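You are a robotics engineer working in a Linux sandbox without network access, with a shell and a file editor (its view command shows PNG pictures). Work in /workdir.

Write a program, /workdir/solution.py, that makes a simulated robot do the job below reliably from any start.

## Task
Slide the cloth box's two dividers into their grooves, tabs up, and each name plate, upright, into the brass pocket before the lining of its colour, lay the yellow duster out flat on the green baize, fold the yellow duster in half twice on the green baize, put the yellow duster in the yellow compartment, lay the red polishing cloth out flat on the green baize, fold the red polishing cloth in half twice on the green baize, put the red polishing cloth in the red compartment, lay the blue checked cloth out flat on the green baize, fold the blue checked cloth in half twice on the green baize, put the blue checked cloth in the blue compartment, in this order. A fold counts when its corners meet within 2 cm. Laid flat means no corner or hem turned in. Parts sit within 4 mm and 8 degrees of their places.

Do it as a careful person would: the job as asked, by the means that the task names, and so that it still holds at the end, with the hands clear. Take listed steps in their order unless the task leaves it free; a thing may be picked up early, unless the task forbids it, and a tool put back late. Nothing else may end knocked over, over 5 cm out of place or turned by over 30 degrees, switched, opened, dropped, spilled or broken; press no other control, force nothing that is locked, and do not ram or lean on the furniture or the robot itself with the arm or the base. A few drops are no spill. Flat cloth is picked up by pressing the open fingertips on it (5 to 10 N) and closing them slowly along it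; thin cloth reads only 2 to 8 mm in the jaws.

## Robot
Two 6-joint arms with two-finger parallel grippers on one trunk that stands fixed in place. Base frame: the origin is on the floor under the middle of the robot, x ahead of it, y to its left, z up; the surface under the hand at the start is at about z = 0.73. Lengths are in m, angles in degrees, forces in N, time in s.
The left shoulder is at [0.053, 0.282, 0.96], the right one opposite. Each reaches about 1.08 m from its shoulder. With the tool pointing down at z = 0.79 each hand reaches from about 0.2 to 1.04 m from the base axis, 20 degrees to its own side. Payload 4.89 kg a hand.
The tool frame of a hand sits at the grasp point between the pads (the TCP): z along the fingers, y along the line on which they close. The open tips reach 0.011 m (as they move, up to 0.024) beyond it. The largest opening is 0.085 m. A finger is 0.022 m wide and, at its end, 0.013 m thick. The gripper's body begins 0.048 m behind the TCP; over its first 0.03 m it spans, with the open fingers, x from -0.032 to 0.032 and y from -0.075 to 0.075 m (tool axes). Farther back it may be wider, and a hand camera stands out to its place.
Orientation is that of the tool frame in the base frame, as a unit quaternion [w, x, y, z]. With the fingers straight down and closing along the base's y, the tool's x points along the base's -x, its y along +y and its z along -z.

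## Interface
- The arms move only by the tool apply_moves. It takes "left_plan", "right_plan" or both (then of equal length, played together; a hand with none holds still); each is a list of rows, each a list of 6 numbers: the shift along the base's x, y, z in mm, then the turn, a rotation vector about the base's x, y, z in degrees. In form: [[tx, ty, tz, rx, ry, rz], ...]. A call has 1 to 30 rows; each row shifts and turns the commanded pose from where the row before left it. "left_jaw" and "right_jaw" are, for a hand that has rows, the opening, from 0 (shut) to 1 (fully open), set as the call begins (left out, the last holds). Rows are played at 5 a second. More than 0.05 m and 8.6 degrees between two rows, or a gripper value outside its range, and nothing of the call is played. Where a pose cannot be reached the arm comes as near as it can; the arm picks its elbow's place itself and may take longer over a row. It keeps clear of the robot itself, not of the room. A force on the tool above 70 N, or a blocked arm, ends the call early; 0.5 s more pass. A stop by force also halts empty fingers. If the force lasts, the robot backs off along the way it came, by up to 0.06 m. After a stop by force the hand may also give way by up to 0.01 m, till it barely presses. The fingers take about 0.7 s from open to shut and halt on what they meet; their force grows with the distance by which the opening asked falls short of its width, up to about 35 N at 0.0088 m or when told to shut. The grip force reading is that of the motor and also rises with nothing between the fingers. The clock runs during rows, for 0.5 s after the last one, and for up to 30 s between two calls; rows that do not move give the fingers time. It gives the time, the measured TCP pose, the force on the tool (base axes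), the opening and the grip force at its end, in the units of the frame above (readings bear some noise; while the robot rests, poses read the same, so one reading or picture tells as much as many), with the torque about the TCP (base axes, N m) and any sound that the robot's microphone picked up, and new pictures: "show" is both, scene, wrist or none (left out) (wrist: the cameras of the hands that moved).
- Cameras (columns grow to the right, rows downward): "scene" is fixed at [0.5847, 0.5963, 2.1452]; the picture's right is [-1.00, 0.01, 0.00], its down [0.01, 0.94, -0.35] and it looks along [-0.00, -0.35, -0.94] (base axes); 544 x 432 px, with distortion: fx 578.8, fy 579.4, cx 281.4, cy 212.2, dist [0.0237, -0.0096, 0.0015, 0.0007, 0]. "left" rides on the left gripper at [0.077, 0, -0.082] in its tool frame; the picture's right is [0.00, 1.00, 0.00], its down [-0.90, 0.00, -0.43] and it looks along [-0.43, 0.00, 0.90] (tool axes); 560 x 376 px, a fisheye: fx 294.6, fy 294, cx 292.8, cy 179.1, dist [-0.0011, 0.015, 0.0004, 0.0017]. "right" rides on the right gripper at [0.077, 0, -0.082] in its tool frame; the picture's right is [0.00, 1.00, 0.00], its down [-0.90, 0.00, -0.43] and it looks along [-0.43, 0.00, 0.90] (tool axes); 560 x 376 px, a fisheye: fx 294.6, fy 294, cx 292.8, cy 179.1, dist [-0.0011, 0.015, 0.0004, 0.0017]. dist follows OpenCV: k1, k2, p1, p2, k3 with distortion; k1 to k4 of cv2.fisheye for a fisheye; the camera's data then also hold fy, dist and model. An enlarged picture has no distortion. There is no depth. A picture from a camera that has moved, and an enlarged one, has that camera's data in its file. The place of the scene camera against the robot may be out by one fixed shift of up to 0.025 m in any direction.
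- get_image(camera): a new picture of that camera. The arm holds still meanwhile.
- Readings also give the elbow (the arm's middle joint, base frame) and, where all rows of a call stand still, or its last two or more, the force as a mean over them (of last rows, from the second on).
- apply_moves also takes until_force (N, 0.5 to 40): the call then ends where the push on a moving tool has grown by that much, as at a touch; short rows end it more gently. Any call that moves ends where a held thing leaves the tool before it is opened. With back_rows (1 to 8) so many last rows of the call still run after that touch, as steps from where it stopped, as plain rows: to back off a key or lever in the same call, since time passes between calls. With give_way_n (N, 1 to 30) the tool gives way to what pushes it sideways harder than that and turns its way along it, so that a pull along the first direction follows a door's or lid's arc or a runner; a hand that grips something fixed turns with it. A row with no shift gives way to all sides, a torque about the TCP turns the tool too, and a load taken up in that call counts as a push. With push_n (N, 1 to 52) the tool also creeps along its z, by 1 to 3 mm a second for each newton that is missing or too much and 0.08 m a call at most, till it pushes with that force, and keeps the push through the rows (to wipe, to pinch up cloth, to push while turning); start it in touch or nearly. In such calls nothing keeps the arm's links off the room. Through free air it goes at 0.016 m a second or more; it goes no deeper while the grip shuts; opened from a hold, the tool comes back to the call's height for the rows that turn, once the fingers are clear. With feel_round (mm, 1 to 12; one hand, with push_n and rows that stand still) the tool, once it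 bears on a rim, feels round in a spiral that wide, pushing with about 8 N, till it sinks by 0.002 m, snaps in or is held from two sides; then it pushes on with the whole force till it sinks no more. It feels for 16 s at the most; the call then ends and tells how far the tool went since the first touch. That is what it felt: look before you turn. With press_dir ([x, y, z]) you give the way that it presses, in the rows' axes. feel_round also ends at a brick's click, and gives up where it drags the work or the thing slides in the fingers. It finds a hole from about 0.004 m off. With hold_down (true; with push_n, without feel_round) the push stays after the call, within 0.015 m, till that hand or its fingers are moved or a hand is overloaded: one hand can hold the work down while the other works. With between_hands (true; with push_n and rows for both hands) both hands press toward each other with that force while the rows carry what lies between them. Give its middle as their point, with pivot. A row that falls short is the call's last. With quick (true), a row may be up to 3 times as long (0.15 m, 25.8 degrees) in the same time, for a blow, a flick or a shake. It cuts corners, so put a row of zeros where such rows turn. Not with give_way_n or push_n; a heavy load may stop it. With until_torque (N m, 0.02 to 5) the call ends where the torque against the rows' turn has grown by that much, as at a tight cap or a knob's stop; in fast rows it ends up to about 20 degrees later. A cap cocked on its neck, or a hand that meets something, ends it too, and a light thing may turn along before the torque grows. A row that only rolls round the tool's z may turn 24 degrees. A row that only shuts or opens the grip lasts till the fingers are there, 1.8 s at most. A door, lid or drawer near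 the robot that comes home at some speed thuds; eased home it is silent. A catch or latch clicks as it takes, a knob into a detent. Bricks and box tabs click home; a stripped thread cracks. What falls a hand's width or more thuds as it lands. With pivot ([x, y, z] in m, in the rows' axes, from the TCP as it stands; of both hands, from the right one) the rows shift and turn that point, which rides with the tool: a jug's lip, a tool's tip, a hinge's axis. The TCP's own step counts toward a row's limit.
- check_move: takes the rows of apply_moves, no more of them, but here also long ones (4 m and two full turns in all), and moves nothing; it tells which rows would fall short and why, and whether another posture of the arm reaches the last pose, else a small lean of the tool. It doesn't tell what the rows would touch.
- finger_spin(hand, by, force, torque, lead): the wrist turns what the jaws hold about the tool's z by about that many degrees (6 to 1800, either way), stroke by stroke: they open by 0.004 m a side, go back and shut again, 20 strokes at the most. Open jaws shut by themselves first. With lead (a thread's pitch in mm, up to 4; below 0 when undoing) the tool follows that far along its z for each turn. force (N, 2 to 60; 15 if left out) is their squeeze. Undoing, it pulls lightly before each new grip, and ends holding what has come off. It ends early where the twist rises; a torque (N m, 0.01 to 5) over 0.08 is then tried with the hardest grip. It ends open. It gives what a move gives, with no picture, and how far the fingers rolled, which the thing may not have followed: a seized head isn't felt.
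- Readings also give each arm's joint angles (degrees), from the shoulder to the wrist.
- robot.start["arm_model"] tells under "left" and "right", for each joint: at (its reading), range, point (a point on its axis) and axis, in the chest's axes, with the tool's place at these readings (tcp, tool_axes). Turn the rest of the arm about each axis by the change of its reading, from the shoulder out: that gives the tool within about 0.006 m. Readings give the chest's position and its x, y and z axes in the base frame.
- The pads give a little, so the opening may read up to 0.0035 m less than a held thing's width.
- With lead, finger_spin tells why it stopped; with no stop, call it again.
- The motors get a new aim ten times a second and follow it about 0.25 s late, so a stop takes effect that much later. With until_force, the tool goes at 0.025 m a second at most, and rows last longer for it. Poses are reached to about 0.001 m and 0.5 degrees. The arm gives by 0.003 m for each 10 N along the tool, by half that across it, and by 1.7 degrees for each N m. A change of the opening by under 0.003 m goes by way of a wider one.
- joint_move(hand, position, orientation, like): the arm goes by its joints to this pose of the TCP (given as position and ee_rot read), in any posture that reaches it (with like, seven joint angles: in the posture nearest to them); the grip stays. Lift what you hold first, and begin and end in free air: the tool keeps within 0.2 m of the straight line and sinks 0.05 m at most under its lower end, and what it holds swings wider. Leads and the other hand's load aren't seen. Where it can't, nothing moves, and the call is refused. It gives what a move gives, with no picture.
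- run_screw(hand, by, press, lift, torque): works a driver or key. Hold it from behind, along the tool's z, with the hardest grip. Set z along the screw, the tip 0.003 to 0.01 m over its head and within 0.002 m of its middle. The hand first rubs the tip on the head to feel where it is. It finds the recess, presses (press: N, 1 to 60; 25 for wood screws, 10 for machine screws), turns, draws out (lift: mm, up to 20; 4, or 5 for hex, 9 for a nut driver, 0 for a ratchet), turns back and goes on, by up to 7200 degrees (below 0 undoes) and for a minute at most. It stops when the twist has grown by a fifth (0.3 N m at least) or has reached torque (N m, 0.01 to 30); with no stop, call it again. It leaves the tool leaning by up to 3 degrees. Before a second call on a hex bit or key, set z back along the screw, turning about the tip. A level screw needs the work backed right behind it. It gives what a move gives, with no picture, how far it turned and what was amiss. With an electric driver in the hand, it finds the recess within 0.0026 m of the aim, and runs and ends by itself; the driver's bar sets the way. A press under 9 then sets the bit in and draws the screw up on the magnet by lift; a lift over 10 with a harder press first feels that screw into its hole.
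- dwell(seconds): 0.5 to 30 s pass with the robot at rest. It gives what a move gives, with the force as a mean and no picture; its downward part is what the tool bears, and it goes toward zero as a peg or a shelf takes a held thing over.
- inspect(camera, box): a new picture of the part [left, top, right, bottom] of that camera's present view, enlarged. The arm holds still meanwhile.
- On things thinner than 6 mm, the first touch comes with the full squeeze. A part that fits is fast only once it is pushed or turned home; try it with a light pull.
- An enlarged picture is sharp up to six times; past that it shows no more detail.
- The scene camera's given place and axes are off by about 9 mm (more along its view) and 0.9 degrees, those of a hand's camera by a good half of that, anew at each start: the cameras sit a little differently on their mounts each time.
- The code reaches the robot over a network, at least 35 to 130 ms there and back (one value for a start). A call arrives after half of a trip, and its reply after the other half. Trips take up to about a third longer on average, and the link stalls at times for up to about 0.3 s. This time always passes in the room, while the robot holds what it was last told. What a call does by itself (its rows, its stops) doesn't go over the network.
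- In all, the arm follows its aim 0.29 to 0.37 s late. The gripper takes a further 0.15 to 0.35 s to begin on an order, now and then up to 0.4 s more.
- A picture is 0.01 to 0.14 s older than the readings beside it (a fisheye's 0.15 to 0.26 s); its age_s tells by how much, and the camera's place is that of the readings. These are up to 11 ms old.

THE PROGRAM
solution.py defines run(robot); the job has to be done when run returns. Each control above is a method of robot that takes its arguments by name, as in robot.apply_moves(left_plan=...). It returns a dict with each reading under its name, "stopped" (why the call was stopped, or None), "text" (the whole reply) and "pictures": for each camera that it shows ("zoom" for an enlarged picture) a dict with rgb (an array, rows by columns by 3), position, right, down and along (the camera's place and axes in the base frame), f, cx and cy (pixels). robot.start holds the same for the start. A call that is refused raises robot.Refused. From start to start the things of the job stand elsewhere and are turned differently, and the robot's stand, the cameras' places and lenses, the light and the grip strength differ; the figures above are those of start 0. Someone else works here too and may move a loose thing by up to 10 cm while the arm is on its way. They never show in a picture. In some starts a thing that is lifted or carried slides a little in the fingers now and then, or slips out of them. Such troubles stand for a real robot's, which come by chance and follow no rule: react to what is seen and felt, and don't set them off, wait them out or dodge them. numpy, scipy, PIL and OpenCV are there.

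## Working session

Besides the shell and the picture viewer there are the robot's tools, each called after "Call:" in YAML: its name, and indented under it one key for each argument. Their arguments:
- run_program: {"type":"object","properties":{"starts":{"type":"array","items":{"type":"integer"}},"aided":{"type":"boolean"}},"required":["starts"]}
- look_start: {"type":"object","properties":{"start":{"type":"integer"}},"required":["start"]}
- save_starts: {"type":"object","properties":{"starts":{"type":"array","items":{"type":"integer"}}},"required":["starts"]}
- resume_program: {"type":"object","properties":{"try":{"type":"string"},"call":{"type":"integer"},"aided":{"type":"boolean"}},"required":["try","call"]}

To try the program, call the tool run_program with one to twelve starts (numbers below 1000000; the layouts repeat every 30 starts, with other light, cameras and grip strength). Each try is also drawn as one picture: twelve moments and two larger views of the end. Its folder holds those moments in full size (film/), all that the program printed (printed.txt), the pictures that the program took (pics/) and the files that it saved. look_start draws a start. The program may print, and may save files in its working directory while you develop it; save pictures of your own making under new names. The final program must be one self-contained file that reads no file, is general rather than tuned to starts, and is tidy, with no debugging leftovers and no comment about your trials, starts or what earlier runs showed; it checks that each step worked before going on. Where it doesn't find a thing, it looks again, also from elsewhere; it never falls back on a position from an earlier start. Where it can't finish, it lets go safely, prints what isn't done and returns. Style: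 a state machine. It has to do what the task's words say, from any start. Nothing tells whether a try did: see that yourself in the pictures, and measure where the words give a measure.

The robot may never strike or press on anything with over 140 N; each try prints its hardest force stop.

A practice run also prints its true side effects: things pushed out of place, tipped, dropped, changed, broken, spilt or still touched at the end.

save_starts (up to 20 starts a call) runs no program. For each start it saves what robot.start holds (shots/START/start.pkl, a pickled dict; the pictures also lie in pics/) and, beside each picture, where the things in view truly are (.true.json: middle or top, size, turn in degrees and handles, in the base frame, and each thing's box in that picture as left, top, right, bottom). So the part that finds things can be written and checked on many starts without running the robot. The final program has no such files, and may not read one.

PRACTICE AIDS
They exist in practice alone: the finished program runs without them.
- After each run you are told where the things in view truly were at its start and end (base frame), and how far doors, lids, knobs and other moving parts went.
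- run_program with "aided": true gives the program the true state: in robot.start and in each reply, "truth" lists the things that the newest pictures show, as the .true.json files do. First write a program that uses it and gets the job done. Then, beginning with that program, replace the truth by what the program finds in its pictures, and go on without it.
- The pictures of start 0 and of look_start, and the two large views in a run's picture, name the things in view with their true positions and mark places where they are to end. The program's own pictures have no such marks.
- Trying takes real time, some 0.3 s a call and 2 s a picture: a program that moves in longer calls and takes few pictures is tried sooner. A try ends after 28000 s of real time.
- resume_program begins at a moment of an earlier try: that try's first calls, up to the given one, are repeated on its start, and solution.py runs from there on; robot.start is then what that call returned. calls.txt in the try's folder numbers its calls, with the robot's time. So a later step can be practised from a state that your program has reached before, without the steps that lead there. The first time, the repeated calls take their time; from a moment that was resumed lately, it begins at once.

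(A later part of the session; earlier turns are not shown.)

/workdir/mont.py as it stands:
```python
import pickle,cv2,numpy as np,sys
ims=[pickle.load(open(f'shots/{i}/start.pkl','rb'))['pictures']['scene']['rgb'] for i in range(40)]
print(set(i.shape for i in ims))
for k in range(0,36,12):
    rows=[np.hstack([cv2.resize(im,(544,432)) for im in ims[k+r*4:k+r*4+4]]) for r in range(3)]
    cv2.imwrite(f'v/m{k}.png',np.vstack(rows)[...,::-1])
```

```bash
cd /workdir && cat src/b_robot.py src/e_outline.py
```

```text
# ---------------------------------------------------------------- the arms

WIDEST = 0.085
CAMERA = np.array([0.077, 0.0, -0.082])
HAND_BALLS = np.array([[0, 0.03, 0.005, 0.02], [0, -0.03, 0.005, 0.02], [0, 0.04, -0.04, 0.027],
                       [0, -0.04, -0.04, 0.027], [0, 0.03, -0.075, 0.036], [0, -0.03, -0.075, 0.036],
                       [0.082, 0, -0.092, 0.028], [-0.045, 0, -0.11, 0.024], [0, 0, -0.115, 0.045],
                       [0, 0, -0.16, 0.046], [0, 0, -0.2, 0.05], [0, 0, -0.26, 0.05]])
FINGER_BALLS = 4
CHAIN = np.vstack([np.linspace(a, b, n) for a, b, n in zip(np.eye(4), np.eye(4)[1:], (4, 5, 11))])


def tip_reach(opening):
    """How far the fingertips stand beyond the TCP at this opening."""
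    return np.sqrt(0.057 ** 2 - (opening / 2 - 0.005) ** 2) - 0.0325


@lru_cache(maxsize=64)
def hand_points(opening):
    """Points on the outside of the fingers, the gripper's body and the camera, in the tool's frame."""
    tip, half = tip_reach(opening), opening / 2
    profile = np.array([[half, tip], [half + 0.013, tip], [half + 0.015, tip - 0.033],
                        [half + 0.036, tip - 0.052], [0.066 + 0.1 * opening, -0.075]])
    line = np.vstack([np.linspace(a, b, n, endpoint=False) for a, b, n in zip(profile, profile[1:], (2, 4, 3, 6))])
    fingers = [(x * (1 + 12 * (tip - z)), side * y, z) for x in (-0.011, 0, 0.011) for side in (-1, 1) for y, z in line]
    palm = product((-0.036, 0, 0.036), (-0.024, -0.008, 0.008, 0.024), (-0.049,))
    camera = product((0.055, 0.07, 0.085, 0.104), (-0.024, -0.008, 0.008, 0.024), (-0.07,))
    return np.array([*fingers, *palm, *camera])


def tips_at(point, r, opening):
    """The pose that has the middle of the fingertips over point, and their lowest edge at its height."""
    lowest = 0.011 * abs(r[2, 0]) + (opening / 2 + 0.013) * abs(r[2, 1])
    return Pose(np.asarray(point) - tip_reach(opening) * r[:, 2] + lowest * UP, r)


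def swing_and_twist(r):
    """Split tool axes into a lean (rotation vector, degrees) and a yaw before it."""
    axis = cross(-UP, r[:, 2])
    lean = unit(axis) * degrees(atan2(hypot(*axis), -r[2, 2]))
    return lean, heading(-(turn(-lean) @ r)[:, 0])


class Arm:
    """What one arm can reach, worked out from the robot's own model of it."""

    def __init__(self, model, chest):
        points = np.array(model["point"]) + chest
        pitch = np.array(model["axis"][1])
        tcp = np.array(model["tcp"]) + chest

        def in_plane(v):
            return np.linalg.norm(v - pitch * (v @ pitch))

        self.base = points[0]
        self.offset = (points[5] - points[0]) @ pitch
        self.upper, self.fore = in_plane(points[3] - points[1]), in_plane(points[4] - points[3])
        self.crank = in_plane(points[6] - points[5] - np.array(model["axis"][6])
                              * ((points[6] - points[5]) @ model["axis"][6]))
        self.hand_length = abs((tcp - points[5]) @ model["axis"][6])

    def wrist(self, pose):
        return pose.p - self.hand_length * pose.r[:, 2]

    def heading(self, pose):
        out = (self.wrist(pose) - self.base)[:2]
        return heading(out) - degrees(np.arcsin(self.offset / max(hypot(*out), abs(self.offset))))

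    def links(self, pose):
        """The axis of the arm's bending joints, that of the wrist's middle one, and the forearm's end."""
        pitch = at(across(toward(self.heading(pose))), 0)
        crank = unit(cross(pose.r[:, 2], pitch))
        return pitch, crank, self.wrist(pose) - self.crank * crank - self.offset * pitch

    def slack(self, pose):
        """Room left before a joint's end, in metres; below zero the pose is out of reach."""
        pitch, crank, end = self.links(pose)
        length = np.linalg.norm(end - self.base)
        roll = np.degrees(np.arccos(np.clip(-pose.r[:, 0] @ crank, -1, 1)))
        return min(self.upper + self.fore - 0.012 - length, length - 0.17, (168 - roll) / 500,
                   (0.9 - abs(pose.r[:, 2] @ pitch)) / 4)

    def balls(self, pose):
        """Balls (x, y, z, radius) that fill the hand and the forearm."""
        pitch, crank, end = self.links(pose)
        length = np.linalg.norm(end - self.base)
        along = (end - self.base) / length
        run = (length ** 2 + self.upper ** 2 - self.fore ** 2) / (2 * length)
        elbow = self.base + run * along + np.sqrt(max(self.upper ** 2 - run ** 2, 0)) * cross(along, pitch)
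        joints = [self.wrist(pose), end + self.offset * pitch, end, elbow]
        chain = CHAIN @ joints
        return np.vstack([np.column_stack([pose(HAND_BALLS[:, :3]), HAND_BALLS[:, 3]]),
                          np.column_stack([chain, np.full(len(chain), 0.055)])])

    def yaw(self, pose):
        """The tool's yaw, counted so that equal steps of it do not cross the wrist's stop."""
        ahead = self.heading(pose)
        return ahead + wrap(swing_and_twist(pose.r)[1] - ahead)

    def between(self, a, b, steps):
        """Poses from a to b, both included, in equal steps."""
        ends = [np.r_[pose.p, swing_and_twist(pose.r)[0], self.yaw(pose)] for pose in (a, b)]
        return [Pose(n[:3], turn(n[3:6]) @ pointing(n[6])) for n in np.linspace(*ends, steps + 1)]


class Body:
    """The robot: moves by poses, and takes pictures with corrected cameras."""

    def __init__(self, robot):
        self.robot = robot
        self.readings = robot.start
        chest = np.array(robot.start["chest position"])
        self.arms = {hand: Arm(robot.start["arm_model"][hand], chest) for hand in HANDS}
        self.mounts = {camera: np.zeros(6) for camera in HANDS + ("scene",)}
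        self.gains = {camera: np.ones(3) for camera in self.mounts}
        self.jaws = {hand: WIDEST for hand in HANDS}
        self.obstacles = {}
        self.wall = np.inf

    def pose(self, hand):
        w, x, y, z = self.readings[hand + "_ee_rot"]
        return Pose(self.readings[hand + "_position"], Rotation.from_quat([x, y, z, w]).as_matrix())

    def opening(self, hand):
        return self.readings[hand + "_opening"]

    def is_at(self, hand, pose, distance=0.015, angle=5.0):
        here = self.pose(hand)
        return np.linalg.norm(here.p - pose.p) < distance and np.linalg.norm(turn_between(here.r, pose.r)) < angle

    def force(self, hand):
        return np.array(self.readings.get(hand + "_mean force", self.readings[hand + "_contact_force"]))

    def reaches(self, hand, pose):
        """Whether an arm can take this pose and stay off the wall behind the table."""
        arm = self.arms[hand]
        if arm.slack(pose) <= 0:
            return False
        return pose.p[0] < self.wall - 0.25 or np.max(arm.balls(pose)[FINGER_BALLS:] @ [1, 0, 0, 1]) < self.wall

    def passable(self, paths):
        """Whether the robot itself finds these paths in reach, from where its hands are."""
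        rows = self.rows_along(paths, 0.5, 60.0)
        try:
            reply = self.robot.check_move(**{hand + "_plan": np.array(r[:30]).tolist() for hand, r in rows.items()})
        except self.robot.Refused:
            return False
        dbg("check", reply["text"][:150])  #DBG
        return "every row is in reach" in reply["text"]

    def clearance(self, poses):
        """The gap between the two arms at these poses."""
        a, b = (self.arms[hand].balls(poses[hand]) for hand in HANDS)
        return np.min(np.linalg.norm(a[:, None, :3] - b[:, :3], axis=2) - a[:, None, 3] - b[:, 3])

    def gap(self, points, without=()):
        """The gap between these points and the nearest obstacle; obstacles are lists of (pose, half size)."""
        middle, gap = points.mean(axis=0), np.inf
        for name, blocks in self.obstacles.items():
            for place, half in blocks if name not in without else ():
                if np.max(np.abs((middle - place.p) @ place.r) - half) < 0.13:
                    out = np.abs((points - place.p) @ place.r) - half
                    gap = min(gap, np.min(np.linalg.norm(np.maximum(out, 0), axis=1) + np.minimum(out.max(axis=1), 0)))
        return gap

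    def room(self, pose, opening, without=()):
        """The gap round a hand at this pose."""
        return self.gap(pose(hand_points(opening)), without)

    def outward(self, hand, point):
        return heading(np.asarray(point)[:2] - self.arms[hand].base[:2])

    def play(self, rows, jaws=None, **options):
        """Play rows for one hand or both; tells whether they ran to their end."""
        count = max(len(r) for r in rows.values())
        rows = {hand: list(r) + [np.zeros(6)] * (count - len(r)) for hand, r in rows.items()}
        orders = {hand + "_jaw": float(np.clip(width / WIDEST, 0, 1)) for hand, width in (jaws or {}).items()}
        self.jaws.update(jaws or {})
        for first in range(0, count, 30):
            plans = {hand + "_plan": [[float(v) for v in row] for row in r[first:first + 30]]
                     for hand, r in rows.items()}
            self.readings = self.robot.apply_moves(**plans, **orders, **options)
            orders = {}
            dbg_call(self, plans, jaws, options)  #DBG
            if self.readings["stopped"]:
                return False
        return True

    def rows_along(self, paths, step, swing):
        """Rows that lead each hand through its poses, the hands keeping step with each other."""
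        rows = {hand: [] for hand in paths}
        last = {hand: self.pose(hand) for hand in paths}
        for goals in zip(*paths.values()):
            goals = dict(zip(paths, goals))
            count = 1
            for hand, goal in goals.items():
                marks = self.arms[hand].between(last[hand], goal, 4)
                angle = 4.1 * max(np.linalg.norm(turn_between(a.r, b.r)) for a, b in zip(marks, marks[1:]))
                count = max(count, np.linalg.norm(goal.p - last[hand].p) / step, angle / swing)
            count = int(np.ceil(count))
            for hand, goal in goals.items():
                marks = self.arms[hand].between(last[hand], goal, count)
                rows[hand] += [np.r_[(b.p - a.p) * 1000, turn_between(a.r, b.r)] for a, b in zip(marks, marks[1:])]
            last = goals
        return rows

    def follow(self, paths, step=0.045, swing=8.0, jaws=None, rest=0, **options):
        """Lead hands through lists of poses; tells whether no stop came in between."""
        rows = self.rows_along(paths, step, swing)
        dbg_goal(self, paths)  #DBG
        for hand in rows:
            rows[hand] += [np.zeros(6)] * rest
        return self.play(rows, jaws, **options)

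    def travel(self, paths, **how):
        """Follow paths through free air, and make sure that the hands arrive."""
        done = self.follow(paths, **how)
        for hand, path in paths.items():
            if not (done and self.is_at(hand, path[-1])):
                raise Trouble(f"the {hand} hand did not get where it was sent")

    def hurry(self, paths, **how):
        """Travel well above the table, briskly if the hands are empty."""
        pace = {} if any(self.loaded(hand) for hand in paths) else {"step": 0.08, "swing": 17.0, "quick": True}
        self.travel(paths, **pace, **how)

    def shift(self, shifts, step=0.045, jaws=None, **options):
        """Shift hands from their commanded places."""
        count = max(1, int(np.ceil(max(np.linalg.norm(s) for s in shifts.values()) / step)))
        return self.play({hand: [np.r_[np.asarray(s) * 1000 / count, 0, 0, 0]] * count
                          for hand, s in shifts.items()}, jaws, **options)

    def stay(self, hands, rows=1, jaw=None, **options):
        jaws = None if jaw is None else {hand: jaw for hand in hands}
        return self.play({hand: [np.zeros(6)] * rows for hand in hands}, jaws, **options)

    def press(self, hands):
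        """Bear down with the fingertips on what lies just under them."""
        for _ in range(6):
            if all(self.force(hand)[2] > 3 for hand in hands):
                break
            self.stay(hands, 2, push_n=7)

    def pinch(self, hands):
        """Press the open fingertips down on cloth, and close them along it."""
        self.press(hands)
        self.stay(hands, 2, jaw=0, push_n=7)

    def sweep(self, ways, first, last):
        """Pressing down, go from one opening to another with one finger at rest; ways point to the other finger."""
        count = int(np.ceil(abs(last - first) / 0.012))
        for opening in np.linspace(first, last, count + 1)[1:]:
            rows = {hand: [np.r_[way * 500 * (last - first) / count, 0, 0, 0, 0], np.zeros(6)] for hand, way in ways.items()}
            self.play(rows, {hand: opening for hand in ways}, push_n=7)

    def drag(self, shifts):
        """Press the shut fingertips on cloth, slide it along by these shifts, and lift them off."""
        self.press(list(shifts))
        self.shift({hand: at(shift, 0) for hand, shift in shifts.items()}, step=0.005, push_n=5)
        self.shift({hand: 0.04 * UP for hand in shifts})

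    def loaded(self, hand):
        """Whether the fingers are shut on something."""
        return self.jaws[hand] == 0 and self.opening(hand) > 0.0006

    def look(self, camera, box=None):
        if box is None:
            reply = self.robot.get_image(camera=camera)
            _S["truth"] = reply.get("truth"); note_truth(reply)  #DBG
            picture = reply["pictures"][camera]
        else:
            picture = self.robot.inspect(camera=camera, box=[int(v) for v in box])["pictures"]["zoom"]
        grip = (self.pose(camera), self.opening(camera)) if camera in HANDS else None
        dbg_view(camera, picture, np.r_[self.mounts[camera], self.gains[camera]], grip)  #DBG
        return View(camera, picture, self.mounts[camera], self.gains[camera], grip)

    def zoom(self, view, points, margin=0.015):
        """An enlargement, from a camera that still has this view, of these points and a margin round them."""
        pixels = view.project(np.asarray(points)[:, None] + margin * np.vstack([np.eye(3), -np.eye(3)])).reshape(-1, 2)
        low = np.clip(pixels.min(0), 0, view.size - 20)
        return self.look(view.camera, [*low, *np.clip(pixels.max(0), low + 19, view.size - 1)])

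    def viewpoint(self, hand, target, distance, yaw=0.0, off_axis=15.0, lean=0.0, azimuth=None):
        """A pose from which the hand's camera sees target, off_axis degrees from the fingers' way."""
        sight = turn([0, -off_axis, 0]) @ UP
        away = self.outward(hand, target)
        for more in range(0, 61, 3):
            r = pointing(yaw, lean, yaw if azimuth is None else azimuth)
            r = turn(at(-across(toward(away)), 0) * more) @ r
            pose = Pose(np.asarray(target) - r @ (distance * sight + CAMERA), r)
            if self.reaches(hand, pose):
                return pose
        raise Trouble(f"the {hand} hand cannot get a view of that place")

    def stance(self, hand, point, yaw=0.0, lean=0.0, azimuth=0.0):
        """A pose with the TCP at point, leaned away from the shoulder no more than it takes."""
        away = at(-across(toward(self.outward(hand, point))), 0)
        for more in range(0, 76, 3):
            pose = Pose(point, turn(away * more) @ pointing(yaw, lean, azimuth))
            if self.reaches(hand, pose):
                return pose
        raise Trouble(f"the {hand} hand cannot reach that place")
# ---------------------------------------------------------------- a cloth's outline

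# Weights of red, green and blue that give a cloth's shading without its pattern.
PLAIN = {"yellow": (1, 0, 0), "red": (1, 0, 0), "blue": (-0.48, 0, 1)}

Corner = namedtuple("Corner", "tip legs angle blunt")


def patch_of(colour, views, plan, visible):
    """The cells of a plan that have a colour in all views in which they are visible."""
    shown = [morph(coloured(view.colours(plan.points), colour), cv2.MORPH_CLOSE,
                   2 * int((0.003 if colour == "blue" else 0.001) / plan.cell) + 1) for view in views]
    _S["picture"] = sum(v.colours(plan.points) * s[..., None] for v, s in zip(views, visible)) / np.maximum(np.sum(visible, 0), 1)[..., None]  #DBG
    return morph(np.all(shown | ~np.array(visible), axis=0) & np.any(visible, axis=0), cv2.MORPH_OPEN, 3)


def hem_lines(view, colour, plan):
    """The cells of a plan that lie in a thin dark line, as along the edge of a layer of cloth."""
    light = np.log(np.maximum(view.colours(plan.points) @ np.float32(PLAIN[colour]), 0) + 5)
    depth = cv2.morphologyEx(cv2.GaussianBlur(light, (0, 0), 0.6), cv2.MORPH_BLACKHAT, np.ones((5, 5), np.uint8))
    offsets = np.indices((11, 11)).T - 5
    strokes = [np.maximum(1 - np.abs(offsets @ toward(angle)), 0) for angle in range(0, 180, 15)]
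    lasting = np.max([cv2.filter2D(depth, -1, stroke / stroke.sum()) for stroke in strokes], axis=0)
    noise = np.median(lasting[coloured(view.colours(plan.points), colour)])
    return without_specks((np.minimum(lasting, depth) > 0.035 + noise) & view.sees(plan.points), 16)


def top_layer(views, colour, whole):
    """The outline of the uppermost layer of a folded cloth: what its middle is joined to without a hem between."""
    plan = Plan(whole.points.min(0) - 0.01, whole.points.max(0) + 0.01, whole.plan.points[0, 0, 2], 0.0008)
    nearest = np.argmin([np.linalg.norm(plan.points - view.pose.p, axis=-1) for view in views], axis=0)
    smooth = plan.region(whole.points) & ~np.choose(nearest, [hem_lines(view, colour, plan) for view in views])
    core = biggest_patch(cv2.erode(smooth.astype(np.uint8), np.ones((37, 37), np.uint8), borderValue=0))
    _S["picture"] = np.choose(nearest[..., None], [v.colours(plan.points) for v in views]) * (0.5 + 0.5 * smooth[..., None])  #DBG
    return Outline(cv2.dilate(core.astype(np.uint8), np.ones((41, 41), np.uint8)), plan)


class Outline:
    """The outline of the biggest patch of a plan's cells, counter-clockwise."""

    def __init__(self, mask, plan):
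        self.picture = _S["picture"]  #DBG
        contours, _ = cv2.findContours(biggest_patch(mask).astype(np.uint8), cv2.RETR_EXTERNAL, cv2.CHAIN_APPROX_NONE)
        if not contours:
            raise Astray("the cloth is not where it was looked for")
        self.plan, self.points = plan, plan.place(contours[0][:, 0])
        x, y = self.points.T
        area = np.sum(x * np.roll(y, -1) - y * np.roll(x, -1)) / 2
        self.points, self.area = self.points[::1 if area > 0 else -1], abs(area)
        self.mask = plan.region(self.points)
        rows, columns = np.nonzero(self.mask)
        self.middle = plan.place([columns.mean(), rows.mean()])
        self.corners = self.find_corners() if self.area > 0.002 else []

    def cut_off(self, views):
        """Whether it may go on beyond what the views or the plan take in."""
        unseen = ~np.any([view.sees(self.plan.points) for view in views], axis=0)
        unseen[[0, -1]] = unseen[:, [0, -1]] = True
        return np.sum(morph(unseen, cv2.MORPH_DILATE, 5) & self.mask) * self.plan.cell > 0.05

    def covers(self, points):
        return sample(self.mask.astype(np.float32), self.plan.pixel(points)) > 0.5

    def gap(self, point):
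        return np.linalg.norm(self.points - point, axis=1).min()

    def within(self, point):
        """The point itself if it is covered, else the nearest one that is."""
        return point if self.covers(point) else self.points[np.argmin(np.linalg.norm(self.points - point, axis=1))]

    def leg(self, index, sense):
        """The straight stretch that leaves the outline's point: a point of it, its way and its length."""
        run = np.roll(self.points, -index, axis=0)
        run = np.vstack([run[:1], run[:0:-1]]) if sense < 0 else run
        first = int(0.008 / self.plan.cell)
        last = first + 4
        while last < len(run) // 2:
            chord = run[last] - run[first]
            if np.abs((run[first:last] - run[first]) @ across(unit(chord))).max() > 0.002 + 0.02 * np.linalg.norm(chord):
                break
            last += 2
        part = run[first:min(last - 3, first + int(0.07 / self.plan.cell))]
        way = np.linalg.svd(part - part.mean(0))[2][0]
        return part.mean(0), way * np.sign(way @ (run[last] - run[0])), np.linalg.norm(run[last - 2] - run[0])

    def find_corners(self):
        """The outline's convex bends, each with the two straight legs that meet in it."""
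        arm = int(0.02 / self.plan.cell)
        before = self.points - np.roll(self.points, arm, axis=0)
        after = np.roll(self.points, -arm, axis=0) - self.points
        bend = np.degrees(np.arctan2(before[:, 0] * after[:, 1] - before[:, 1] * after[:, 0], np.sum(before * after, 1)))
        corners = []
        while bend.max() > 40:
            index = int(np.argmax(bend))
            bend[np.arange(index - arm, index + arm + 1) % len(bend)] = 0
            (p, u, a), (q, v, b) = self.leg(index, 1), self.leg(index, -1)
            angle = np.degrees(np.arccos(np.clip(u @ v, -1, 1)))
            tip = p + u * ((q - p) @ across(v)) / (u @ across(v)) if abs(u @ across(v)) > 0.76 else self.points[index]
            corners.append(Corner(tip, ((u, a), (v, b)), angle, self.gap(tip)))
        return corners

    def frame(self):
        """The corners of the smallest rectangle round it: near right, far right, far left, near left."""
        box = cv2.boxPoints(cv2.minAreaRect((self.points * 1000).astype(np.float32))).astype(float) / 1000
        return np.array(sorted(box, key=lambda p: heading(p - box.mean(0))))

    def size(self):
        """The width and the length of its frame."""
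        return sorted(np.linalg.norm(a - b) for a, b in sides(self.frame())[:2])

    def corner_near(self, point, within=0.035):
        near = [corner for corner in self.corners if np.linalg.norm(corner.tip - point) < within]
        return min(near, key=lambda corner: np.linalg.norm(corner.tip - point), default=None)

    def quadrilateral(self):
        """Its four outermost points, in the order of frame."""
        frame = self.frame()
        return np.array([self.points[np.argmax(self.points @ unit(p - frame.mean(0)))] for p in frame])

    def squared(self):
        """Where its four sides would meet if they ran straight on, and how much is missing at each of these points."""
        frame, tips = self.frame(), []
        for before, point, after in zip(np.roll(frame, 1, axis=0), frame, np.roll(frame, -1, axis=0)):
            axes = np.array([unit(after - point), unit(before - point)])
            outermost = self.points[np.argmin(self.points @ axes.sum(axis=0))]
            local = (self.points - outermost) @ axes.T
            lines = []
            for along, depth in (local.T, local.T[::-1]):
                near = (along > 0.022) & (along < 0.065) & (depth < 0.6 * along)
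                slope = np.clip(np.polyfit(along[near], depth[near], 1)[0], -0.1, 0.1) if near.sum() > 20 else 0.0
                lines.append((slope, np.median((depth - slope * along)[near]) if near.any() else 0.0))
            (a, b), (c, d) = lines
            tips.append(outermost + np.linalg.solve([[-a, 1], [1, -c]], [b, d]) @ axes)
        return np.array(tips), np.array([np.linalg.norm(tip - self.within(tip)) for tip in tips])

    def own_corners(self):
        """Where the cloth's corners lie if what is missing at each is turned in."""
        tips, missing = self.squared()
        return np.array([tip + unit(self.middle - tip) * max(gap, 2 * gap - 0.005) for tip, gap in zip(tips, missing)])

    def ends(self):
        """The middles of its two short sides, if it is oblong."""
        a, b, c, _ = frame = self.frame()
        return self.edge_middles(unit(max(b - a, c - b, key=np.linalg.norm)), frame.mean(0))

    def edge_middles(self, way, middle):
        """Where a line through middle enters and leaves it, moved sideways to the middle of those edges."""
        found = []
        for out in (-way, way):
            along, aside = (self.points - middle) @ out, (self.points - middle) @ across(way)
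            depth = np.median(along[(along > 0) & (np.abs(aside) < 0.02)])
            band = aside[(along > depth - 0.045) & (along < depth - 0.02)]
            found.append(middle + out * depth + across(way) * (np.percentile(band, 15) + np.percentile(band, 85)) / 2)
        return found

    def straying(self, polygon):
        """How far the outline gets from a polygon."""
        contour = (polygon * 1000).astype(np.float32)
        return max(abs(cv2.pointPolygonTest(contour, tuple(p), True)) for p in self.points[::3] * 1000) / 1000
```

```bash
cd /workdir && cat dev/sumc.py && python3 dev/sumc.py 030 | cut -c1-420 && cat exp/dj.py exp/e22.py exp/e23.py && ls runs | sed 's/_.*//' | uniq -c | tail -30 | tr '\n' ' '
```

```text
import sys,re,glob
run=sys.argv[1]
for d in sorted(glob.glob(f'/workdir/runs/{run}_start*'),key=lambda d:int(d.split('start')[1])):
    out=[]; last=None; lasttr=None
    for l in open(d+'/log.txt'):
        m=re.match(r'\[c(\d+) t(\d+) r(\d+)\] (.*)',l)
        if not m: continue
        c,t,r,s=m.groups()
        if s.startswith('STATE'):
            w=s.split()
            if len(w)>2 and w[2]!=last and w[-1] not in('plate','divider'): last=w[2]; out.append(f'\n   {last.upper()}@{t}')
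            if w[1]=='FETCH': out.append('F')
        elif s.startswith('hold '): out.append(s.split()[1][:2])
        elif s.startswith('heap'): out.append('H')
        elif s.startswith('ear'): out.append('E'+s.split()[1])
        elif s.startswith('FLAT'): out.append(f'FLAT@{t}')
        elif s.startswith('GAP'): out.append(f'g{s[3]}={float(s.split()[1])*1000:.0f}')
        elif s.startswith('grip'): out.append(f'w{float(s.split()[2])*1000:.1f}')
        elif s.startswith('STOWED'): out.append(f'STOWED@{t}')
        elif s.startswith('TROUBLE'):
            if s!=lasttr or 'RECOVER' not in s: out.append(f'!c{c}:'+s[8:].replace('the ','')[:42]+'!')
            lasttr=s
        elif s.startswith(('BUG','SKIP','BADSTOW','DROP','SEATED')): out.append(s[:30])
    print(d.split('start')[1],f'(t{t} r{r})',' '.join(out))
61 (t1917 r5861) SEATED first divider -0.000599 SEATED second divider -0.00059 SEATED yellow name plate -0.00 SEATED red name plate -0.00080 SEATED blue name plate -0.0009 
   YELLOW@242 F !c175:FETCH heap was not caught! F le si E[0.0016 FLAT@370 g1=9 g1=8 w3.7 g2=17 g2=16 g2=11 w3.6 STOWED@501 g3=58 !c334:STOW yellow duster does not lie well in it! F sp le le he he he he FLAT@724 g1=21 g1=16 g1=8 w8.3 w7.0 w5.8 g2=10 g2=11 w6.4 STOWED@888 g3=3 !c587:STOW yellow duster does not lie well in it! F sp le sp sp sp le le sp sp sp he he E[0.0143 E[0.0124 E[0.0132 si he si he E[0.0118 E[0.013
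65 (t1930 r5797) SEATED first divider -0.000499 SEATED second divider -0.00059 SEATED yellow name plate -0.00 SEATED red name plate -0.00039 SEATED blue name plate -0.0004 
   YELLOW@240 F le he he E[0.0048 FLAT@369 g1=12 g1=5 w4.7 g2=11 g2=9 w8.7 w3.9 STOWED@502 g3=13 STOWED@511 g3=22 !c344:STOW yellow duster does not lie well in it! F sp le si he E[0.0015 FLAT@673 g1=20 g1=17 g1=8 w2.8 g2=16 g2=12 w9.9 w9.5 w8.7 !c553:STOW cloth's edge was not caught! F le sp le sp sp le he E[0.002 E[0.0018 E[0.0016 he he E[0.0033 FLAT@1129 g1=9 g1=10 w6.2 g2=12 g2=11 w9.0 w6.0 STOWED@1261 g3=2 
   RED@1261 F !c856:FETCH heap was not caught! F le he E[0.0034 E[0.0034 E[0.0043 he E[0.0079 E[0.0078 FLAT@1474 g1=10 g1=12 w6.3 g2=15 g2=11 w3.4 !c1075:STOW red compartment was not made out! F le sp le he he he E[0.0025 FLAT@1812 g1=9 w4.0 g2=10 g2=8 w3.5 !c1285:STOW red compartment was not made out!
66 (t1911 r5964) SEATED first divider -0.000700 SEATED second divider -0.00070 SEATED yellow name plate -0.00 !c134:INSERT red name plate did not go in! SEATED red name plate -0.00065 SEATED blue name plate -0.0008 
   YELLOW@265 F sp le he E[0.001 E[0.0016 E[0.0011 he E[0.0007 FLAT@469 g1=6 w3.7 g2=11 g2=6 w8.2 w5.9 STOWED@590 g3=4 
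   RED@590 F he he E[0.0019 FLAT@698 g1=5 w4.3 g2=16 g2=6 w3.5 STOWED@806 g3=17 STOWED@813 g3=74 !c543:STOW red polishing cloth does not lie well! F sp si he E[0.0044 FLAT@948 g1=13 g1=10 w5.5 g2=13 g2=12 w4.4 STOWED@1066 g3=4 
   BLUE@1066 F le he FLAT@1149 g1=4 w2.8 g2=8 w5.3 !c898:STOW blue compartment was not made out! F sp sp le he E[0.0031 FLAT@1494 g1=9 w2.7 g2=9 g2=12 w4.2 !c1107:STOW cloth box was not found! F he sp le si si he he E[0.008
68 (t1912 r6115) SEATED first divider -0.000900 SEATED second divider -0.00060 SEATED yellow name plate -0.00 !c129:INSERT red name plate did not go in! SEATED red name plate -0.00103 SEATED blue name plate -0.0007 
   YELLOW@272 F he !c199:SPREAD cloth was not caught by both hands! he sp le si he E[0.0023 FLAT@493 g1=15 g1=13 w3.4 g2=23 g2=14 w8.5 w4.4 STOWED@632 g3=30 !c400:STOW yellow duster does not lie well in it! F sp sp le he he E[0.0027 FLAT@830 g1=7 w4.4 g2=21 g2=7 w6.1 STOWED@944 g3=3 !c591:STOW yellow duster does not lie well in it! F le sp le sp le sp he he he E[0.0011 FLAT@1236 g1=8 w4.4 g2=12 g2=9 w3.5 STOWED@1352 
   RED@1631 F le sp sp sp le he E[0.0029 he he E[0.0014
70 (t1750 r5674) SEATED first divider -0.000599 SEATED second divider -0.00061 SEATED yellow name plate -0.00 SEATED red name plate -0.00090 SEATED blue name plate -0.0008 
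   YELLOW@256 F sp le he he E[0.006 E[0.0022 FLAT@447 g1=12 g1=6 w7.0 w3.8 g2=14 g2=11 w3.5 STOWED@584 g3=3 
   RED@584 F le he E[0.0047 E[0.0054 FLAT@704 g1=9 w4.7 g2=15 g2=9 w6.8 w3.2 STOWED@825 g3=81 !c538:STOW red polishing cloth does not lie well! F sp le le he E[0.0203 FLAT@982 g1=8 w5.9 g2=15 g2=9 w4.7 STOWED@1087 g3=1 
   BLUE@1087 F le he E[0.0074 E[0.0094 E[0.0055 he E[0.0057 FLAT@1259 g1=10 g1=5 w3.1 g2=9 w8.7 w8.4 w9.5 !c906:STOW cloth's edge was not caught! F le sp le !c957:SPREAD cloth was not caught by both hands! sp le he he he E[0.0042 E[0.003 FLAT@1644 g1=7 w2.5 g2=9 w2.7 STOWED@1747 g3=6 
   []@1747
73 (t1903 r5532) SEATED first divider -0.000799 SEATED second divider -0.00065 SEATED yellow name plate -0.00 SEATED red name plate -0.00070 SEATED blue name plate -0.0009 
   YELLOW@258 F sp le le sp sp le si si E[0.0025 he E[0.0007 E[0.0016 he FLAT@623 g1=14 g1=14 g1=38 g1=8 w8.6 w7.9 w8.7 !c472:FOLD_TWICE cloth's edge was not caught! he le he !c515:SPREAD left hand did not get where it was ! le he he E[0.0142 E[0.0175 he E[0. he E[0. he he E[0.0043 he E[0.0129 E[0.0117 E[0.0099 he E[0.0104 E[0.0088 E[0.0081 he FLAT@1329 g1=11 g1=4 w3.4 g2=13 g2=6 w3.5 STOWED@1450 g3=3 
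   RED@1450 F sp le sp le si he E[0.0017 E[0.0024 he he he he si he E[0.0045
74 (t1907 r5864) SEATED first divider -0.000599 SEATED second divider -0.00069 SEATED yellow name plate -0.00 SEATED red name plate -0.00059 SEATED blue name plate -0.0006 
   YELLOW@252 F sp le sp le he he E[0.0136 E[0.0036 E[0.0039 he E[0. FLAT@545 g1=10 g1=9 w7.6 w4.3 g2=12 g2=11 w3.4 STOWED@693 g3=9 
   RED@693 F le he he E[0. FLAT@831 g1=9 g1=4 w3.1 g2=63 le sp he he FLAT@1024 g1=14 g1=6 w4.0 g2=14 g2=9 w3.6 !c726:STOW red compartment was not made out! F le sp sp le le he he he he he he he si he si si he he si he si he
75 (t1934 r6020) SEATED first divider -0.000399 SEATED second divider -0.00029 SEATED yellow name plate -0.00 !c128:INSERT red name plate did not go in! SEATED red name plate -0.00076 SEATED blue name plate -0.0003 
   YELLOW@263 F le le si he E[0.003 E[0.0026 E[0.0031 si E[0.0032 E[0.0033 FLAT@518 g1=7 w8.3 w10.5 w8.4 !c390:FOLD_TWICE cloth's edge was not caught! he he he E[0.0023 FLAT@718 g1=5 w4.4 g2=8 w8.0 w9.3 w3.4 STOWED@849 g3=12 STOWED@859 g3=50 !c562:STOW yellow duster does not lie well in it! F le sp sp sp le sp sp sp le sp sp le he E[0.0043 E[0.0044 E[0.0052 he he he E[0.0028 FLAT@1404 g1=6 w8.6 w9.0 w4.5 g2=21 g2=11 
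78 (t1573 r4617) SEATED first divider -0.000499 SEATED second divider -0.00075 SEATED yellow name plate -0.00 SEATED red name plate -0.00079 SEATED blue name plate -0.0007 
   YELLOW@260 F he he FLAT@354 g1=5 w3.6 g2=22 g2=10 w4.1 STOWED@466 g3=46 STOWED@476 g3=31 STOWED@478 g3=31 STOWED@480 g3=32 !c317:STOW yellow duster does not lie well in it! F le sp he E[0.0033 FLAT@614 g1=17 g1=9 w3.3 g2=13 g2=12 w4.2 STOWED@735 g3=11 
   RED@735 F le he he FLAT@853 g1=5 w4.8 g2=9 w10.4 w3.3 STOWED@970 g3=8 
   BLUE@970 F le he !c662:SPREAD cloth did not come taut between han! sp le !c689:SPREAD cloth was not caught by both hands! le sp sp he E[0.0055 he E[0.0053 E[0.0057 E[0.0059 he he he E[0.0031 FLAT@1418 g1=14 g1=17 g1=7 w2.2 g2=8 w8.7 w8.4 w4.0 STOWED@1570 g3=2 
   []@1570
80 (t1730 r5046) SEATED first divider -0.000599 !c85:INSERT second divider did not go in! SEATED second divider -0.00065 SEATED yellow name plate -0.00 SEATED red name plate -0.00049 SEATED blue name plate -0.0005 
   YELLOW@282 F le he E[0.0043 he E[0. FLAT@440 g1=8 w5.7 g2=7 w3.6 STOWED@544 g3=18 STOWED@554 g3=8 
   RED@554 F sp he he he FLAT@712 g1=10 g1=7 w3.8 g2=12 g2=15 w4.5 STOWED@835 g3=0 
   BLUE@835 F le he FLAT@934 g1=14 g1=8 w3.0 g2=75 le sp sp he E[0.017 E[0.0167 he E[0. he he !c819:SPREAD cloth was not caught by both hands! he E[0.0015 E[0.0016 E[0.0027 he he E[0. E[0. E[0.0007 he he E[0.0031 E[0.0028 FLAT@1596 g1=15 g1=5 w2.6 g2=14 g2=10 w3.3 STOWED@1727 g3=7 
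   []@1727
82 (t1909 r5979) SEATED first divider -0.000699 !c80:INSERT second divider did not go in! SEATED second divider -0.00078 SEATED yellow name plate -0.00 SEATED red name plate -0.00080 SEATED blue name plate -0.0007 
   YELLOW@268 F le he E[0.0012 E[0.0046 E[0.0043 he E[0.0006 E[0. FLAT@464 g1=8 w8.8 w9.9 w8.8 !c363:FOLD_TWICE cloth's edge was not caught! he le he he he he E[0.0037 FLAT@747 g1=6 w6.3 g2=7 w10.4 w4.5 STOWED@862 g3=11 
   RED@862 F he FLAT@927 g1=4 w9.8 w6.5 g2=25 g2=10 w7.2 w6.2 STOWED@1066 g3=16 STOWED@1074 g3=2 
   BLUE@1074 F sp sp le !c757:SPREAD cloth was not caught by both hands! le he he E[0. FLAT@1287 g1=9 g1=6 w3.9 g2=16 g2=11 w8.7 w2.9 !c960:STOW cloth box was not found! F he he FLAT@1555 g1=7 w3.2 g2=16 g2=10 w3.8 !c1122:STOW cloth box was not found! F sp sp le he E[0.012
83 (t1822 r5634) SEATED first divider -0.000699 SEATED second divider -0.00099 SEATED yellow name plate -0.00 SEATED red name plate -0.00069 SEATED blue name plate -0.0007 
   YELLOW@244 F sp le sp le si E[0.0017 FLAT@409 g1=19 g1=13 w6.5 g2=20 g2=11 w3.8 STOWED@532 g3=10 
   RED@532 F sp le le he he FLAT@697 g1=16 g1=9 w9.2 w9.8 w8.3 !c506:FOLD_TWICE cloth's edge was not caught! he le si he he FLAT@923 g1=12 g1=11 w3.1 g2=23 g2=12 w4.2 STOWED@1044 g3=8 
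   BLUE@1044 F he le he E[0.0051 FLAT@1182 g1=6 w8.1 w8.4 w3.9 g2=9 w9.1 w3.5 !c891:STOW cloth box was not found! F !c910:FETCH right hand did not get where it was ! F !c919:FETCH right hand did not get where it was ! F !c928:FETCH right hand did not get where it was ! F !c937:FETCH right hand did not get where it was ! F sp le le he he E[0.002 FLAT@1664 g1=12 g1=4 w3.1 g2=20 g2=19 g2=17 w3.2 STOWED@1801 g3=21 STOWED
   []@1819
import pickle, os, traceback
class DevJob(Job):
    cap=800; rigid=True; cloth=True; rotate=True; drops=0.0; skip=12; order=None
    def survey(self):
        body,table=self.body,self.table; S=start_number(); f=f'/workdir/dev/cal/s{S}.pkl'; real=table.survey
        def cached():
            if os.path.exists(f):
                m,g,table.middle,table.level,table.near=pickle.load(open(f,'rb')); body.mounts.update(m); body.gains.update(g); body.wall=table.near+TABLE_DEPTH-0.01
            else:
                real(); dbg_save(f,(body.mounts,body.gains,table.middle,table.level,table.near))
        table.survey=cached; state=Job.survey(self); dbg('cloths',[c.middle for c in self.cloths])
        parts=self.to_do[:5] if self.rigid else []
        if self.order: parts=[parts[k] for k in self.order]
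        k=(S+S//3)%3 if self.rotate else 0
        self.to_do=parts+(self.cloths[k:]+self.cloths[:k] if self.cloth else [])
        if self.drops: self.arm_drops(S)
        return state
    def arm_drops(self,S):
        body=self.body; real=body.play; rng=np.random.default_rng(S+SEED); st={'due':None,'n':{}}
        def play(rows,jaws=None,**o):
            f=self.fitter
            if not (f and f.is_held()):
                st['due']=None; return real(rows,jaws,**o)
            t=body.readings['t']; name=f.part.name
            if st['due'] is None:
                p=self.drops if name not in st['n'] else 0.0
                st['n'][name]=1; st['due']=t+rng.uniform(1.5,12 if 'divider' in name else 26) if rng.random()<p else 1e9
            n=max(len(r) for r in rows.values()); k=int((st['due']-t)/0.2)
            if k>=n+3 or jaws or 'until_force' in o and k>0 and f.lift()<0.03: return real(rows,jaws,**o)
            if k>0: real({h:list(r)[:k] for h,r in rows.items()},jaws,**o)
            dbg('DROP',name,(body.pose(f.hand)*(f.tool or f.grasp.tool).inverse())(f.part.middle)-self.table.at(0,0))
            st['due']=None; real({f.hand:[np.zeros(6)]*2},{f.hand:min(f.grasp.width+0.014,0.085)}); real({f.hand:[np.zeros(6)]},{f.hand:0})
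            return False
        body.play=play
    def run(self):
        state=State.SURVEY
        while state is not State.DONE and self.body.readings['t']<self.cap:
            dbg("STATE", state.name, self.to_do and self.thing.name)
            try: state=getattr(self,state.name.lower())()
            except (Trouble,self.body.robot.Refused) as e: state=self.after_trouble(state,e)
            except (ValueError,TypeError,LookupError,AttributeError,NameError,cv2.error) as e:
                dbg('BUG',traceback.format_exc()); self.setbacks+=5; state=self.after_trouble(state,e)
            if self.to_do and isinstance(self.thing,Part) and (self.setbacks>self.skip or self.searches>self.skip):
                dbg('SKIP',self.thing.name)
                if self.fitter and self.fitter.is_held():
                    h=self.fitter.hand; self.table.bring(h,self.body.stance(h,self.table.at(0.3,-0.4 if h=='right' else 0.45,0.12))); self.body.stay([h],1,jaw=0.085)
                state=self.finished()
SEED=100
def run(robot):
    S=start_number(); j=DevJob(robot); _S['lenient']=True
    if S in (7,21,19,3):
        j.cloth=False; j.drops=1.0; j.cap=950; j.skip=7; j.order=[2,3,4,0,1] if S in (7,19) else None
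    else:
        j.rigid=False; j.cap=650
    j.run()
SEED=100
def run(robot):
    j=DevJob(robot); j.rotate=False; j.cap=1900; j.skip=30
    j.run()
      1 003       4 004       2 005       4 006       4 007       2 008       1 009       1 010       2 011       2 012       1 013       4 014       6 015       1 016      12 017      12 018      12 019      12 020      12 021      12 022      12 023       6 024      10 025      12 026      12 027      12 028      12 029      12 030 
```

```bash
cd /workdir && cat exp/common.py dev/mont.py dev/dbg.py; ls runs/030_start61/ runs/030_start61/dbg | head -80 | tr '\n' ' '
```

```text
import pickle, os
def setup(robot):
    if 'arm_model' not in robot.start or 'left_position' not in robot.start:
        st=pickle.load(open(f'/workdir/shots/{start_number()}/start.pkl','rb'))
        r=robot.apply_moves(left_plan=[[0]*6])
        r['arm_model']=st['arm_model']; r['chest position']=st['chest position']; robot.start=r
    body=Body(robot); table=Table(body)
    f=f'/workdir/dev/cal/s{start_number()}.pkl'
    if os.path.exists(f):
        m,g,table.middle,table.level,table.near=pickle.load(open(f,'rb')); body.mounts.update(m); body.gains.update(g); body.wall=table.near+TABLE_DEPTH-0.01
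    else:
        table.survey(); dbg_save(f,(body.mounts,body.gains,table.middle,table.level,table.near))
    return body,table
import sys,cv2,numpy as np,re
"""mont.py cols w h files : each picture fitted into a w x h tile, with start and call"""
cols,w,h=map(int,sys.argv[1:4]); T=[]
key=lambda f:(int(re.search(r'start(\d+)',f).group(1)),f)
for f in sorted(sys.argv[4:],key=key):
    im=cv2.imread(f); s=min(w/im.shape[1],h/im.shape[0]); im=cv2.resize(im,None,fx=s,fy=s,interpolation=cv2.INTER_AREA); t=np.zeros((h,w,3),np.uint8); im=im[:h,:w]; t[:im.shape[0],:im.shape[1]]=im
    n=f"{key(f)[0]}:{f.split('/')[-1].split('_')[0].lstrip('0')}"
    cv2.putText(t,n,(2,12),0,0.42,(0,0,0),3); cv2.putText(t,n,(2,12),0,0.42,(255,255,255),1); T.append(t)
while len(T)%cols: T.append(0*T[0])
cv2.imwrite('/workdir/v/a.png',np.vstack([np.hstack(T[i:i+cols]) for i in range(0,len(T),cols)]))
import os, pickle, sys, time, re
import numpy as np, cv2
np.set_printoptions(precision=4, suppress=True, linewidth=220)
_S = {"log": None, "n": 0, "t0": time.time(), "t": 0, "v": 0, "im": 0, "off": False}
def dbg(*a):
    if _S["off"]:
        if _S["off"] == "print": print(*a)
        return
    if _S["log"] is None: _S["log"] = open("log.txt", "a")
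    print(f"[c{_S['n']} t{_S['t']:.0f} r{time.time()-_S['t0']:.0f}]", *a, file=_S["log"], flush=True)
def dbg_call(body, plans, jaws, options):
    r = body.readings; _S["n"] += 1; _S["t"] = r["t"]
    extra = [l[:170] for l in r["text"].split("\n") if not l.startswith(("left_", "right_", "t:", "chest", "left joints", "right joints", "stops so far"))]
    o = ""
    for k, p in plans.items():
        h = k[:-5]
        o += f" {h[0].upper()}{len(p)} {np.array(r[h+'_position'])} F{r.get(h+'_mean force', r[h+'_contact_force'])} T{r[h+'_wrist_torque']} w{r[h+'_opening']*1000:.1f}"
    for h, g in (_S.pop("goal", None) or {}).items():
        o += f" err{h[0]}{np.round((np.array(r[h+'_position']) - g) * 1000, 1)}"
    dbg("  mv", o, options or "", extra or "")
def dbg_view(camera, picture, mount, grip=None):
    _S["n"] += 1; _S["v"] += 1
    os.makedirs("views", exist_ok=True)
    p = dict(picture); p["rgb"] = cv2.imencode(".png", p["rgb"])[1]
    pickle.dump((camera, p, mount, grip and (grip[0].p, grip[0].r, grip[1])), open(f"views/{_S['n']:04d}.pkl", "wb"))
    dbg("  look", camera)
def load_view(f):
    camera, p, mount, *g = pickle.load(open(f, "rb")); p["rgb"] = cv2.imdecode(p["rgb"], 1)
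    load_view.grip = g[0] if g else None
    return camera, p, mount
def dbg_image(name, rgb):
    if _S["off"]:
        _S["last"] = rgb; return
    os.makedirs("dbg", exist_ok=True); _S["im"] += 1
    cv2.imwrite(f"dbg/{_S['n']:04d}_{_S['im']:03d}_{name}.jpg", np.ascontiguousarray(np.clip(rgb, 0, 255).astype(np.uint8)[..., ::-1]), [cv2.IMWRITE_JPEG_QUALITY, 92])
def start_number():
    m = re.search(r"start(\d+)", os.getcwd()); return int(m.group(1)) if m else -1
def dbg_save(name, obj):
    pickle.dump(obj, open(name, "wb"))

def get_view(L, f):
    c, p, m = load_view(f); g = load_view.grip
    if len(m) == 6:
        m = np.r_[m, pickle.load(open("/workdir/dev/cal/gains.pkl", "rb"))[int(re.search(r"start(\d+)", f).group(1)), c]]
    return L.View(c, p, m[:6], m[6:], g and (L.Pose(g[0], g[1]), g[2]))
def dbg_outline(name, outline, marks=(), text=""):
    im = np.ascontiguousarray(outline.picture).astype(np.uint8); P = outline.plan
    px = lambda p: tuple(int(round(v)) for v in P.pixel(p))
    for c in getattr(outline, "corners", []):
        for u, L in c.legs: cv2.line(im, px(c.tip), px(c.tip + u * L), (255, 255, 255), 1)
    for m in marks: cv2.circle(im, px(m), 7, (255, 0, 255), 2)
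    im = np.ascontiguousarray(im[::-1, ::-1])
    cv2.putText(im, f"{text} {outline.area:.4f}", (4, im.shape[0] - 6), 0, 0.6, (0, 0, 0), 3)
    cv2.putText(im, f"{text} {outline.area:.4f}", (4, im.shape[0] - 6), 0, 0.6, (255, 255, 255), 1)
    dbg_image(name, im)
def dbg_goal(body, paths):
    _S["goal"] = {h: p[-1].p for h, p in paths.items()}
def spy(name, hand="left"):
    if _S.get("spy"): _S["spy"](name, hand)
def dbg_fit(views, edges, place, finds):
    _S["fit"] = (views, edges, place, finds)
def fit_picture(k=0, scale=1):
    views, edges, place, finds = _S["fit"]; v = views[k]
    im = cv2.resize(v.rgb.astype(np.uint8), None, fx=scale, fy=scale, interpolation=cv2.INTER_CUBIC); P = lambda p: np.round(((p + 0.5) * scale - 0.5) * 16).astype(np.int32)
    for i in set(finds[k][:, 0].astype(int)) | {i for i, e in enumerate(edges) if e.hull is None}:
        cv2.polylines(im, [P(v.project(place(np.linspace(edges[i].a, edges[i].b, 10))))], False, (0, 255, 255), 1, cv2.LINE_AA, 4)
    for r in finds[k]: cv2.circle(im, tuple(int(x) for x in P(r[2:4])), 16, (255, 0, 255), -1, cv2.LINE_AA, 4)
    return im
def dbg_shot(name, k=0):
    im = fit_picture(k); s = 560 / im.shape[1]
    dbg_image(name, cv2.resize(im, None, fx=s, fy=s, interpolation=cv2.INTER_AREA))
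def note_truth(reply):
    for t in reply.get("truth") or []:
        _S.setdefault("T", {}).setdefault(t["name"], [])
    for name in {t["name"] for t in reply.get("truth") or []}:
        _S["T"][name] = [t for t in reply["truth"] if t["name"] == name]
def off_truth(name, place):
    T = _S.get("T", {}); p = place.p
    if "divider" in name: name = "divider"
    if name == "cloth box":
        if name not in T: return None
        t = T[name][0]; p = place([0, -0.007, 0.025])
    else:
        if not T.get(name): return None
        t = min(T[name], key=lambda t: np.linalg.norm(np.array(t["centre"]) - p)); p = place([0, 0, t["size"][2] / 2])
    per = 360 if name == "cloth box" else 180
    return "off", np.round((p - t["centre"]) * 1000, 1).tolist(), round((place.yaw - t["yaw"] + (90 if name in ("divider", "slotted block") else 0) + per / 2) % per - per / 2, 1), t.get("tilt")
def dbg_found(finder, guess):
    place = finder.place_of(guess); part = finder.part; tiles = []
    T = _S.get("T", {}).get("divider" if "divider" in part.name else part.name) or []
    t = min(T, key=lambda t: np.linalg.norm(np.array(t["centre"]) - guess[:3]), default=None)
    dbg("found", np.round(guess[:3], 4), "tilt", round(float(np.degrees(np.arccos(abs(np.clip(place.r[2, 1], -1, 1))))), 1), "score", finder.rate(guess[None]), t and ("off", np.round((guess[:3] - t["centre"]) * 1000, 1).tolist(), t.get("tilt")))
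    for view, w in finder.clues[-2:]:
        im = np.clip(view.rgb, 0, 255).astype(np.uint8).copy(); c = view.project(guess[:3]).astype(int); L = part.length / 2
        box = view.project(place([[-L, 0, 0], [L, 0, 0], [L, 0, part.height], [-L, 0, part.height]]))
        cv2.polylines(im, [np.round(box * 16).astype(np.int32)], True, (255, 0, 255), 1, cv2.LINE_AA, 4); cv2.line(im, tuple(box[0].astype(int)), tuple(box[1].astype(int)), (0, 255, 255), 1)
        tiles.append(cv2.getRectSubPix(im, (240, 240), tuple(map(float, c))))
    dbg_image("found", tiles[-1])
runs/030_start61/: calls.txt dbg film film.png log.txt pics printed.txt solution.py views  runs/030_start61/dbg: 0039_001_over.jpg 0046_002_hover.jpg 0065_003_over.jpg 0072_004_hover.jpg 0091_005_over.jpg 0098_006_hover.jpg 0117_007_over.jpg 0124_008_hover.jpg 0143_009_over.jpg 0150_010_hover.jpg 0167_011_heap.jpg 0182_012_heap.jpg 0198_013_yellow.jpg 0211_014_yellow.jpg 0231_015_ear.jpg 0244_016_flat.jpg 0264_017_strip.jpg 0274_018_strip.jpg 0297_019_packet.jpg 0306_020_packet.jpg 0315_021_packet.jpg 0334_022_stowed.jpg 0334_023_boxed.jpg 0341_024_heap.jpg 0357_025_yellow.jpg 0369_026_yellow.jpg 0382_027_yellow.jpg 0394_028_yellow.jpg 0413_029_yellow.jpg 0433_030_yellow.jpg 0453_031_yellow.jpg 0473_032_flat.jpg 0495_033_strip.jpg 0505_034_strip.jpg 0515_035_strip.jpg 0559_036_packet.jpg 0568_037_packet.jpg 0587_038_stowed.jpg 0587_039_boxed.jpg 0594_040_heap.jpg 0610_041_yellow.jpg 0623_042_yellow.jpg 0636_043_yellow.jpg 0649_044_yellow.jpg 0661_045_yellow.jpg 0674_046_heap.jpg 0690_047_yellow.jpg 0702_048_yellow.jpg 0714_049_yellow.jpg 0727_050_yellow.jpg 0740_051_yellow.jpg 0753_052_yellow.jpg 0773_053_yellow.jpg 0793_054_ear.jpg 0808_055_ear.jpg 0823_056_ear.jpg 0823_057_yellow.jpg 0843_058_yellow.jpg 0862_059_yellow.jpg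 0880_060_yellow.jpg 0899_061_ear.jpg 0914_062_ear.jpg 0929_063_yellow.jpg 0948_064_yellow.jpg 0967_065_yellow.jpg 0987_066_ear.jpg 1002_067_ear.jpg 1018_068_yellow.jpg 
```

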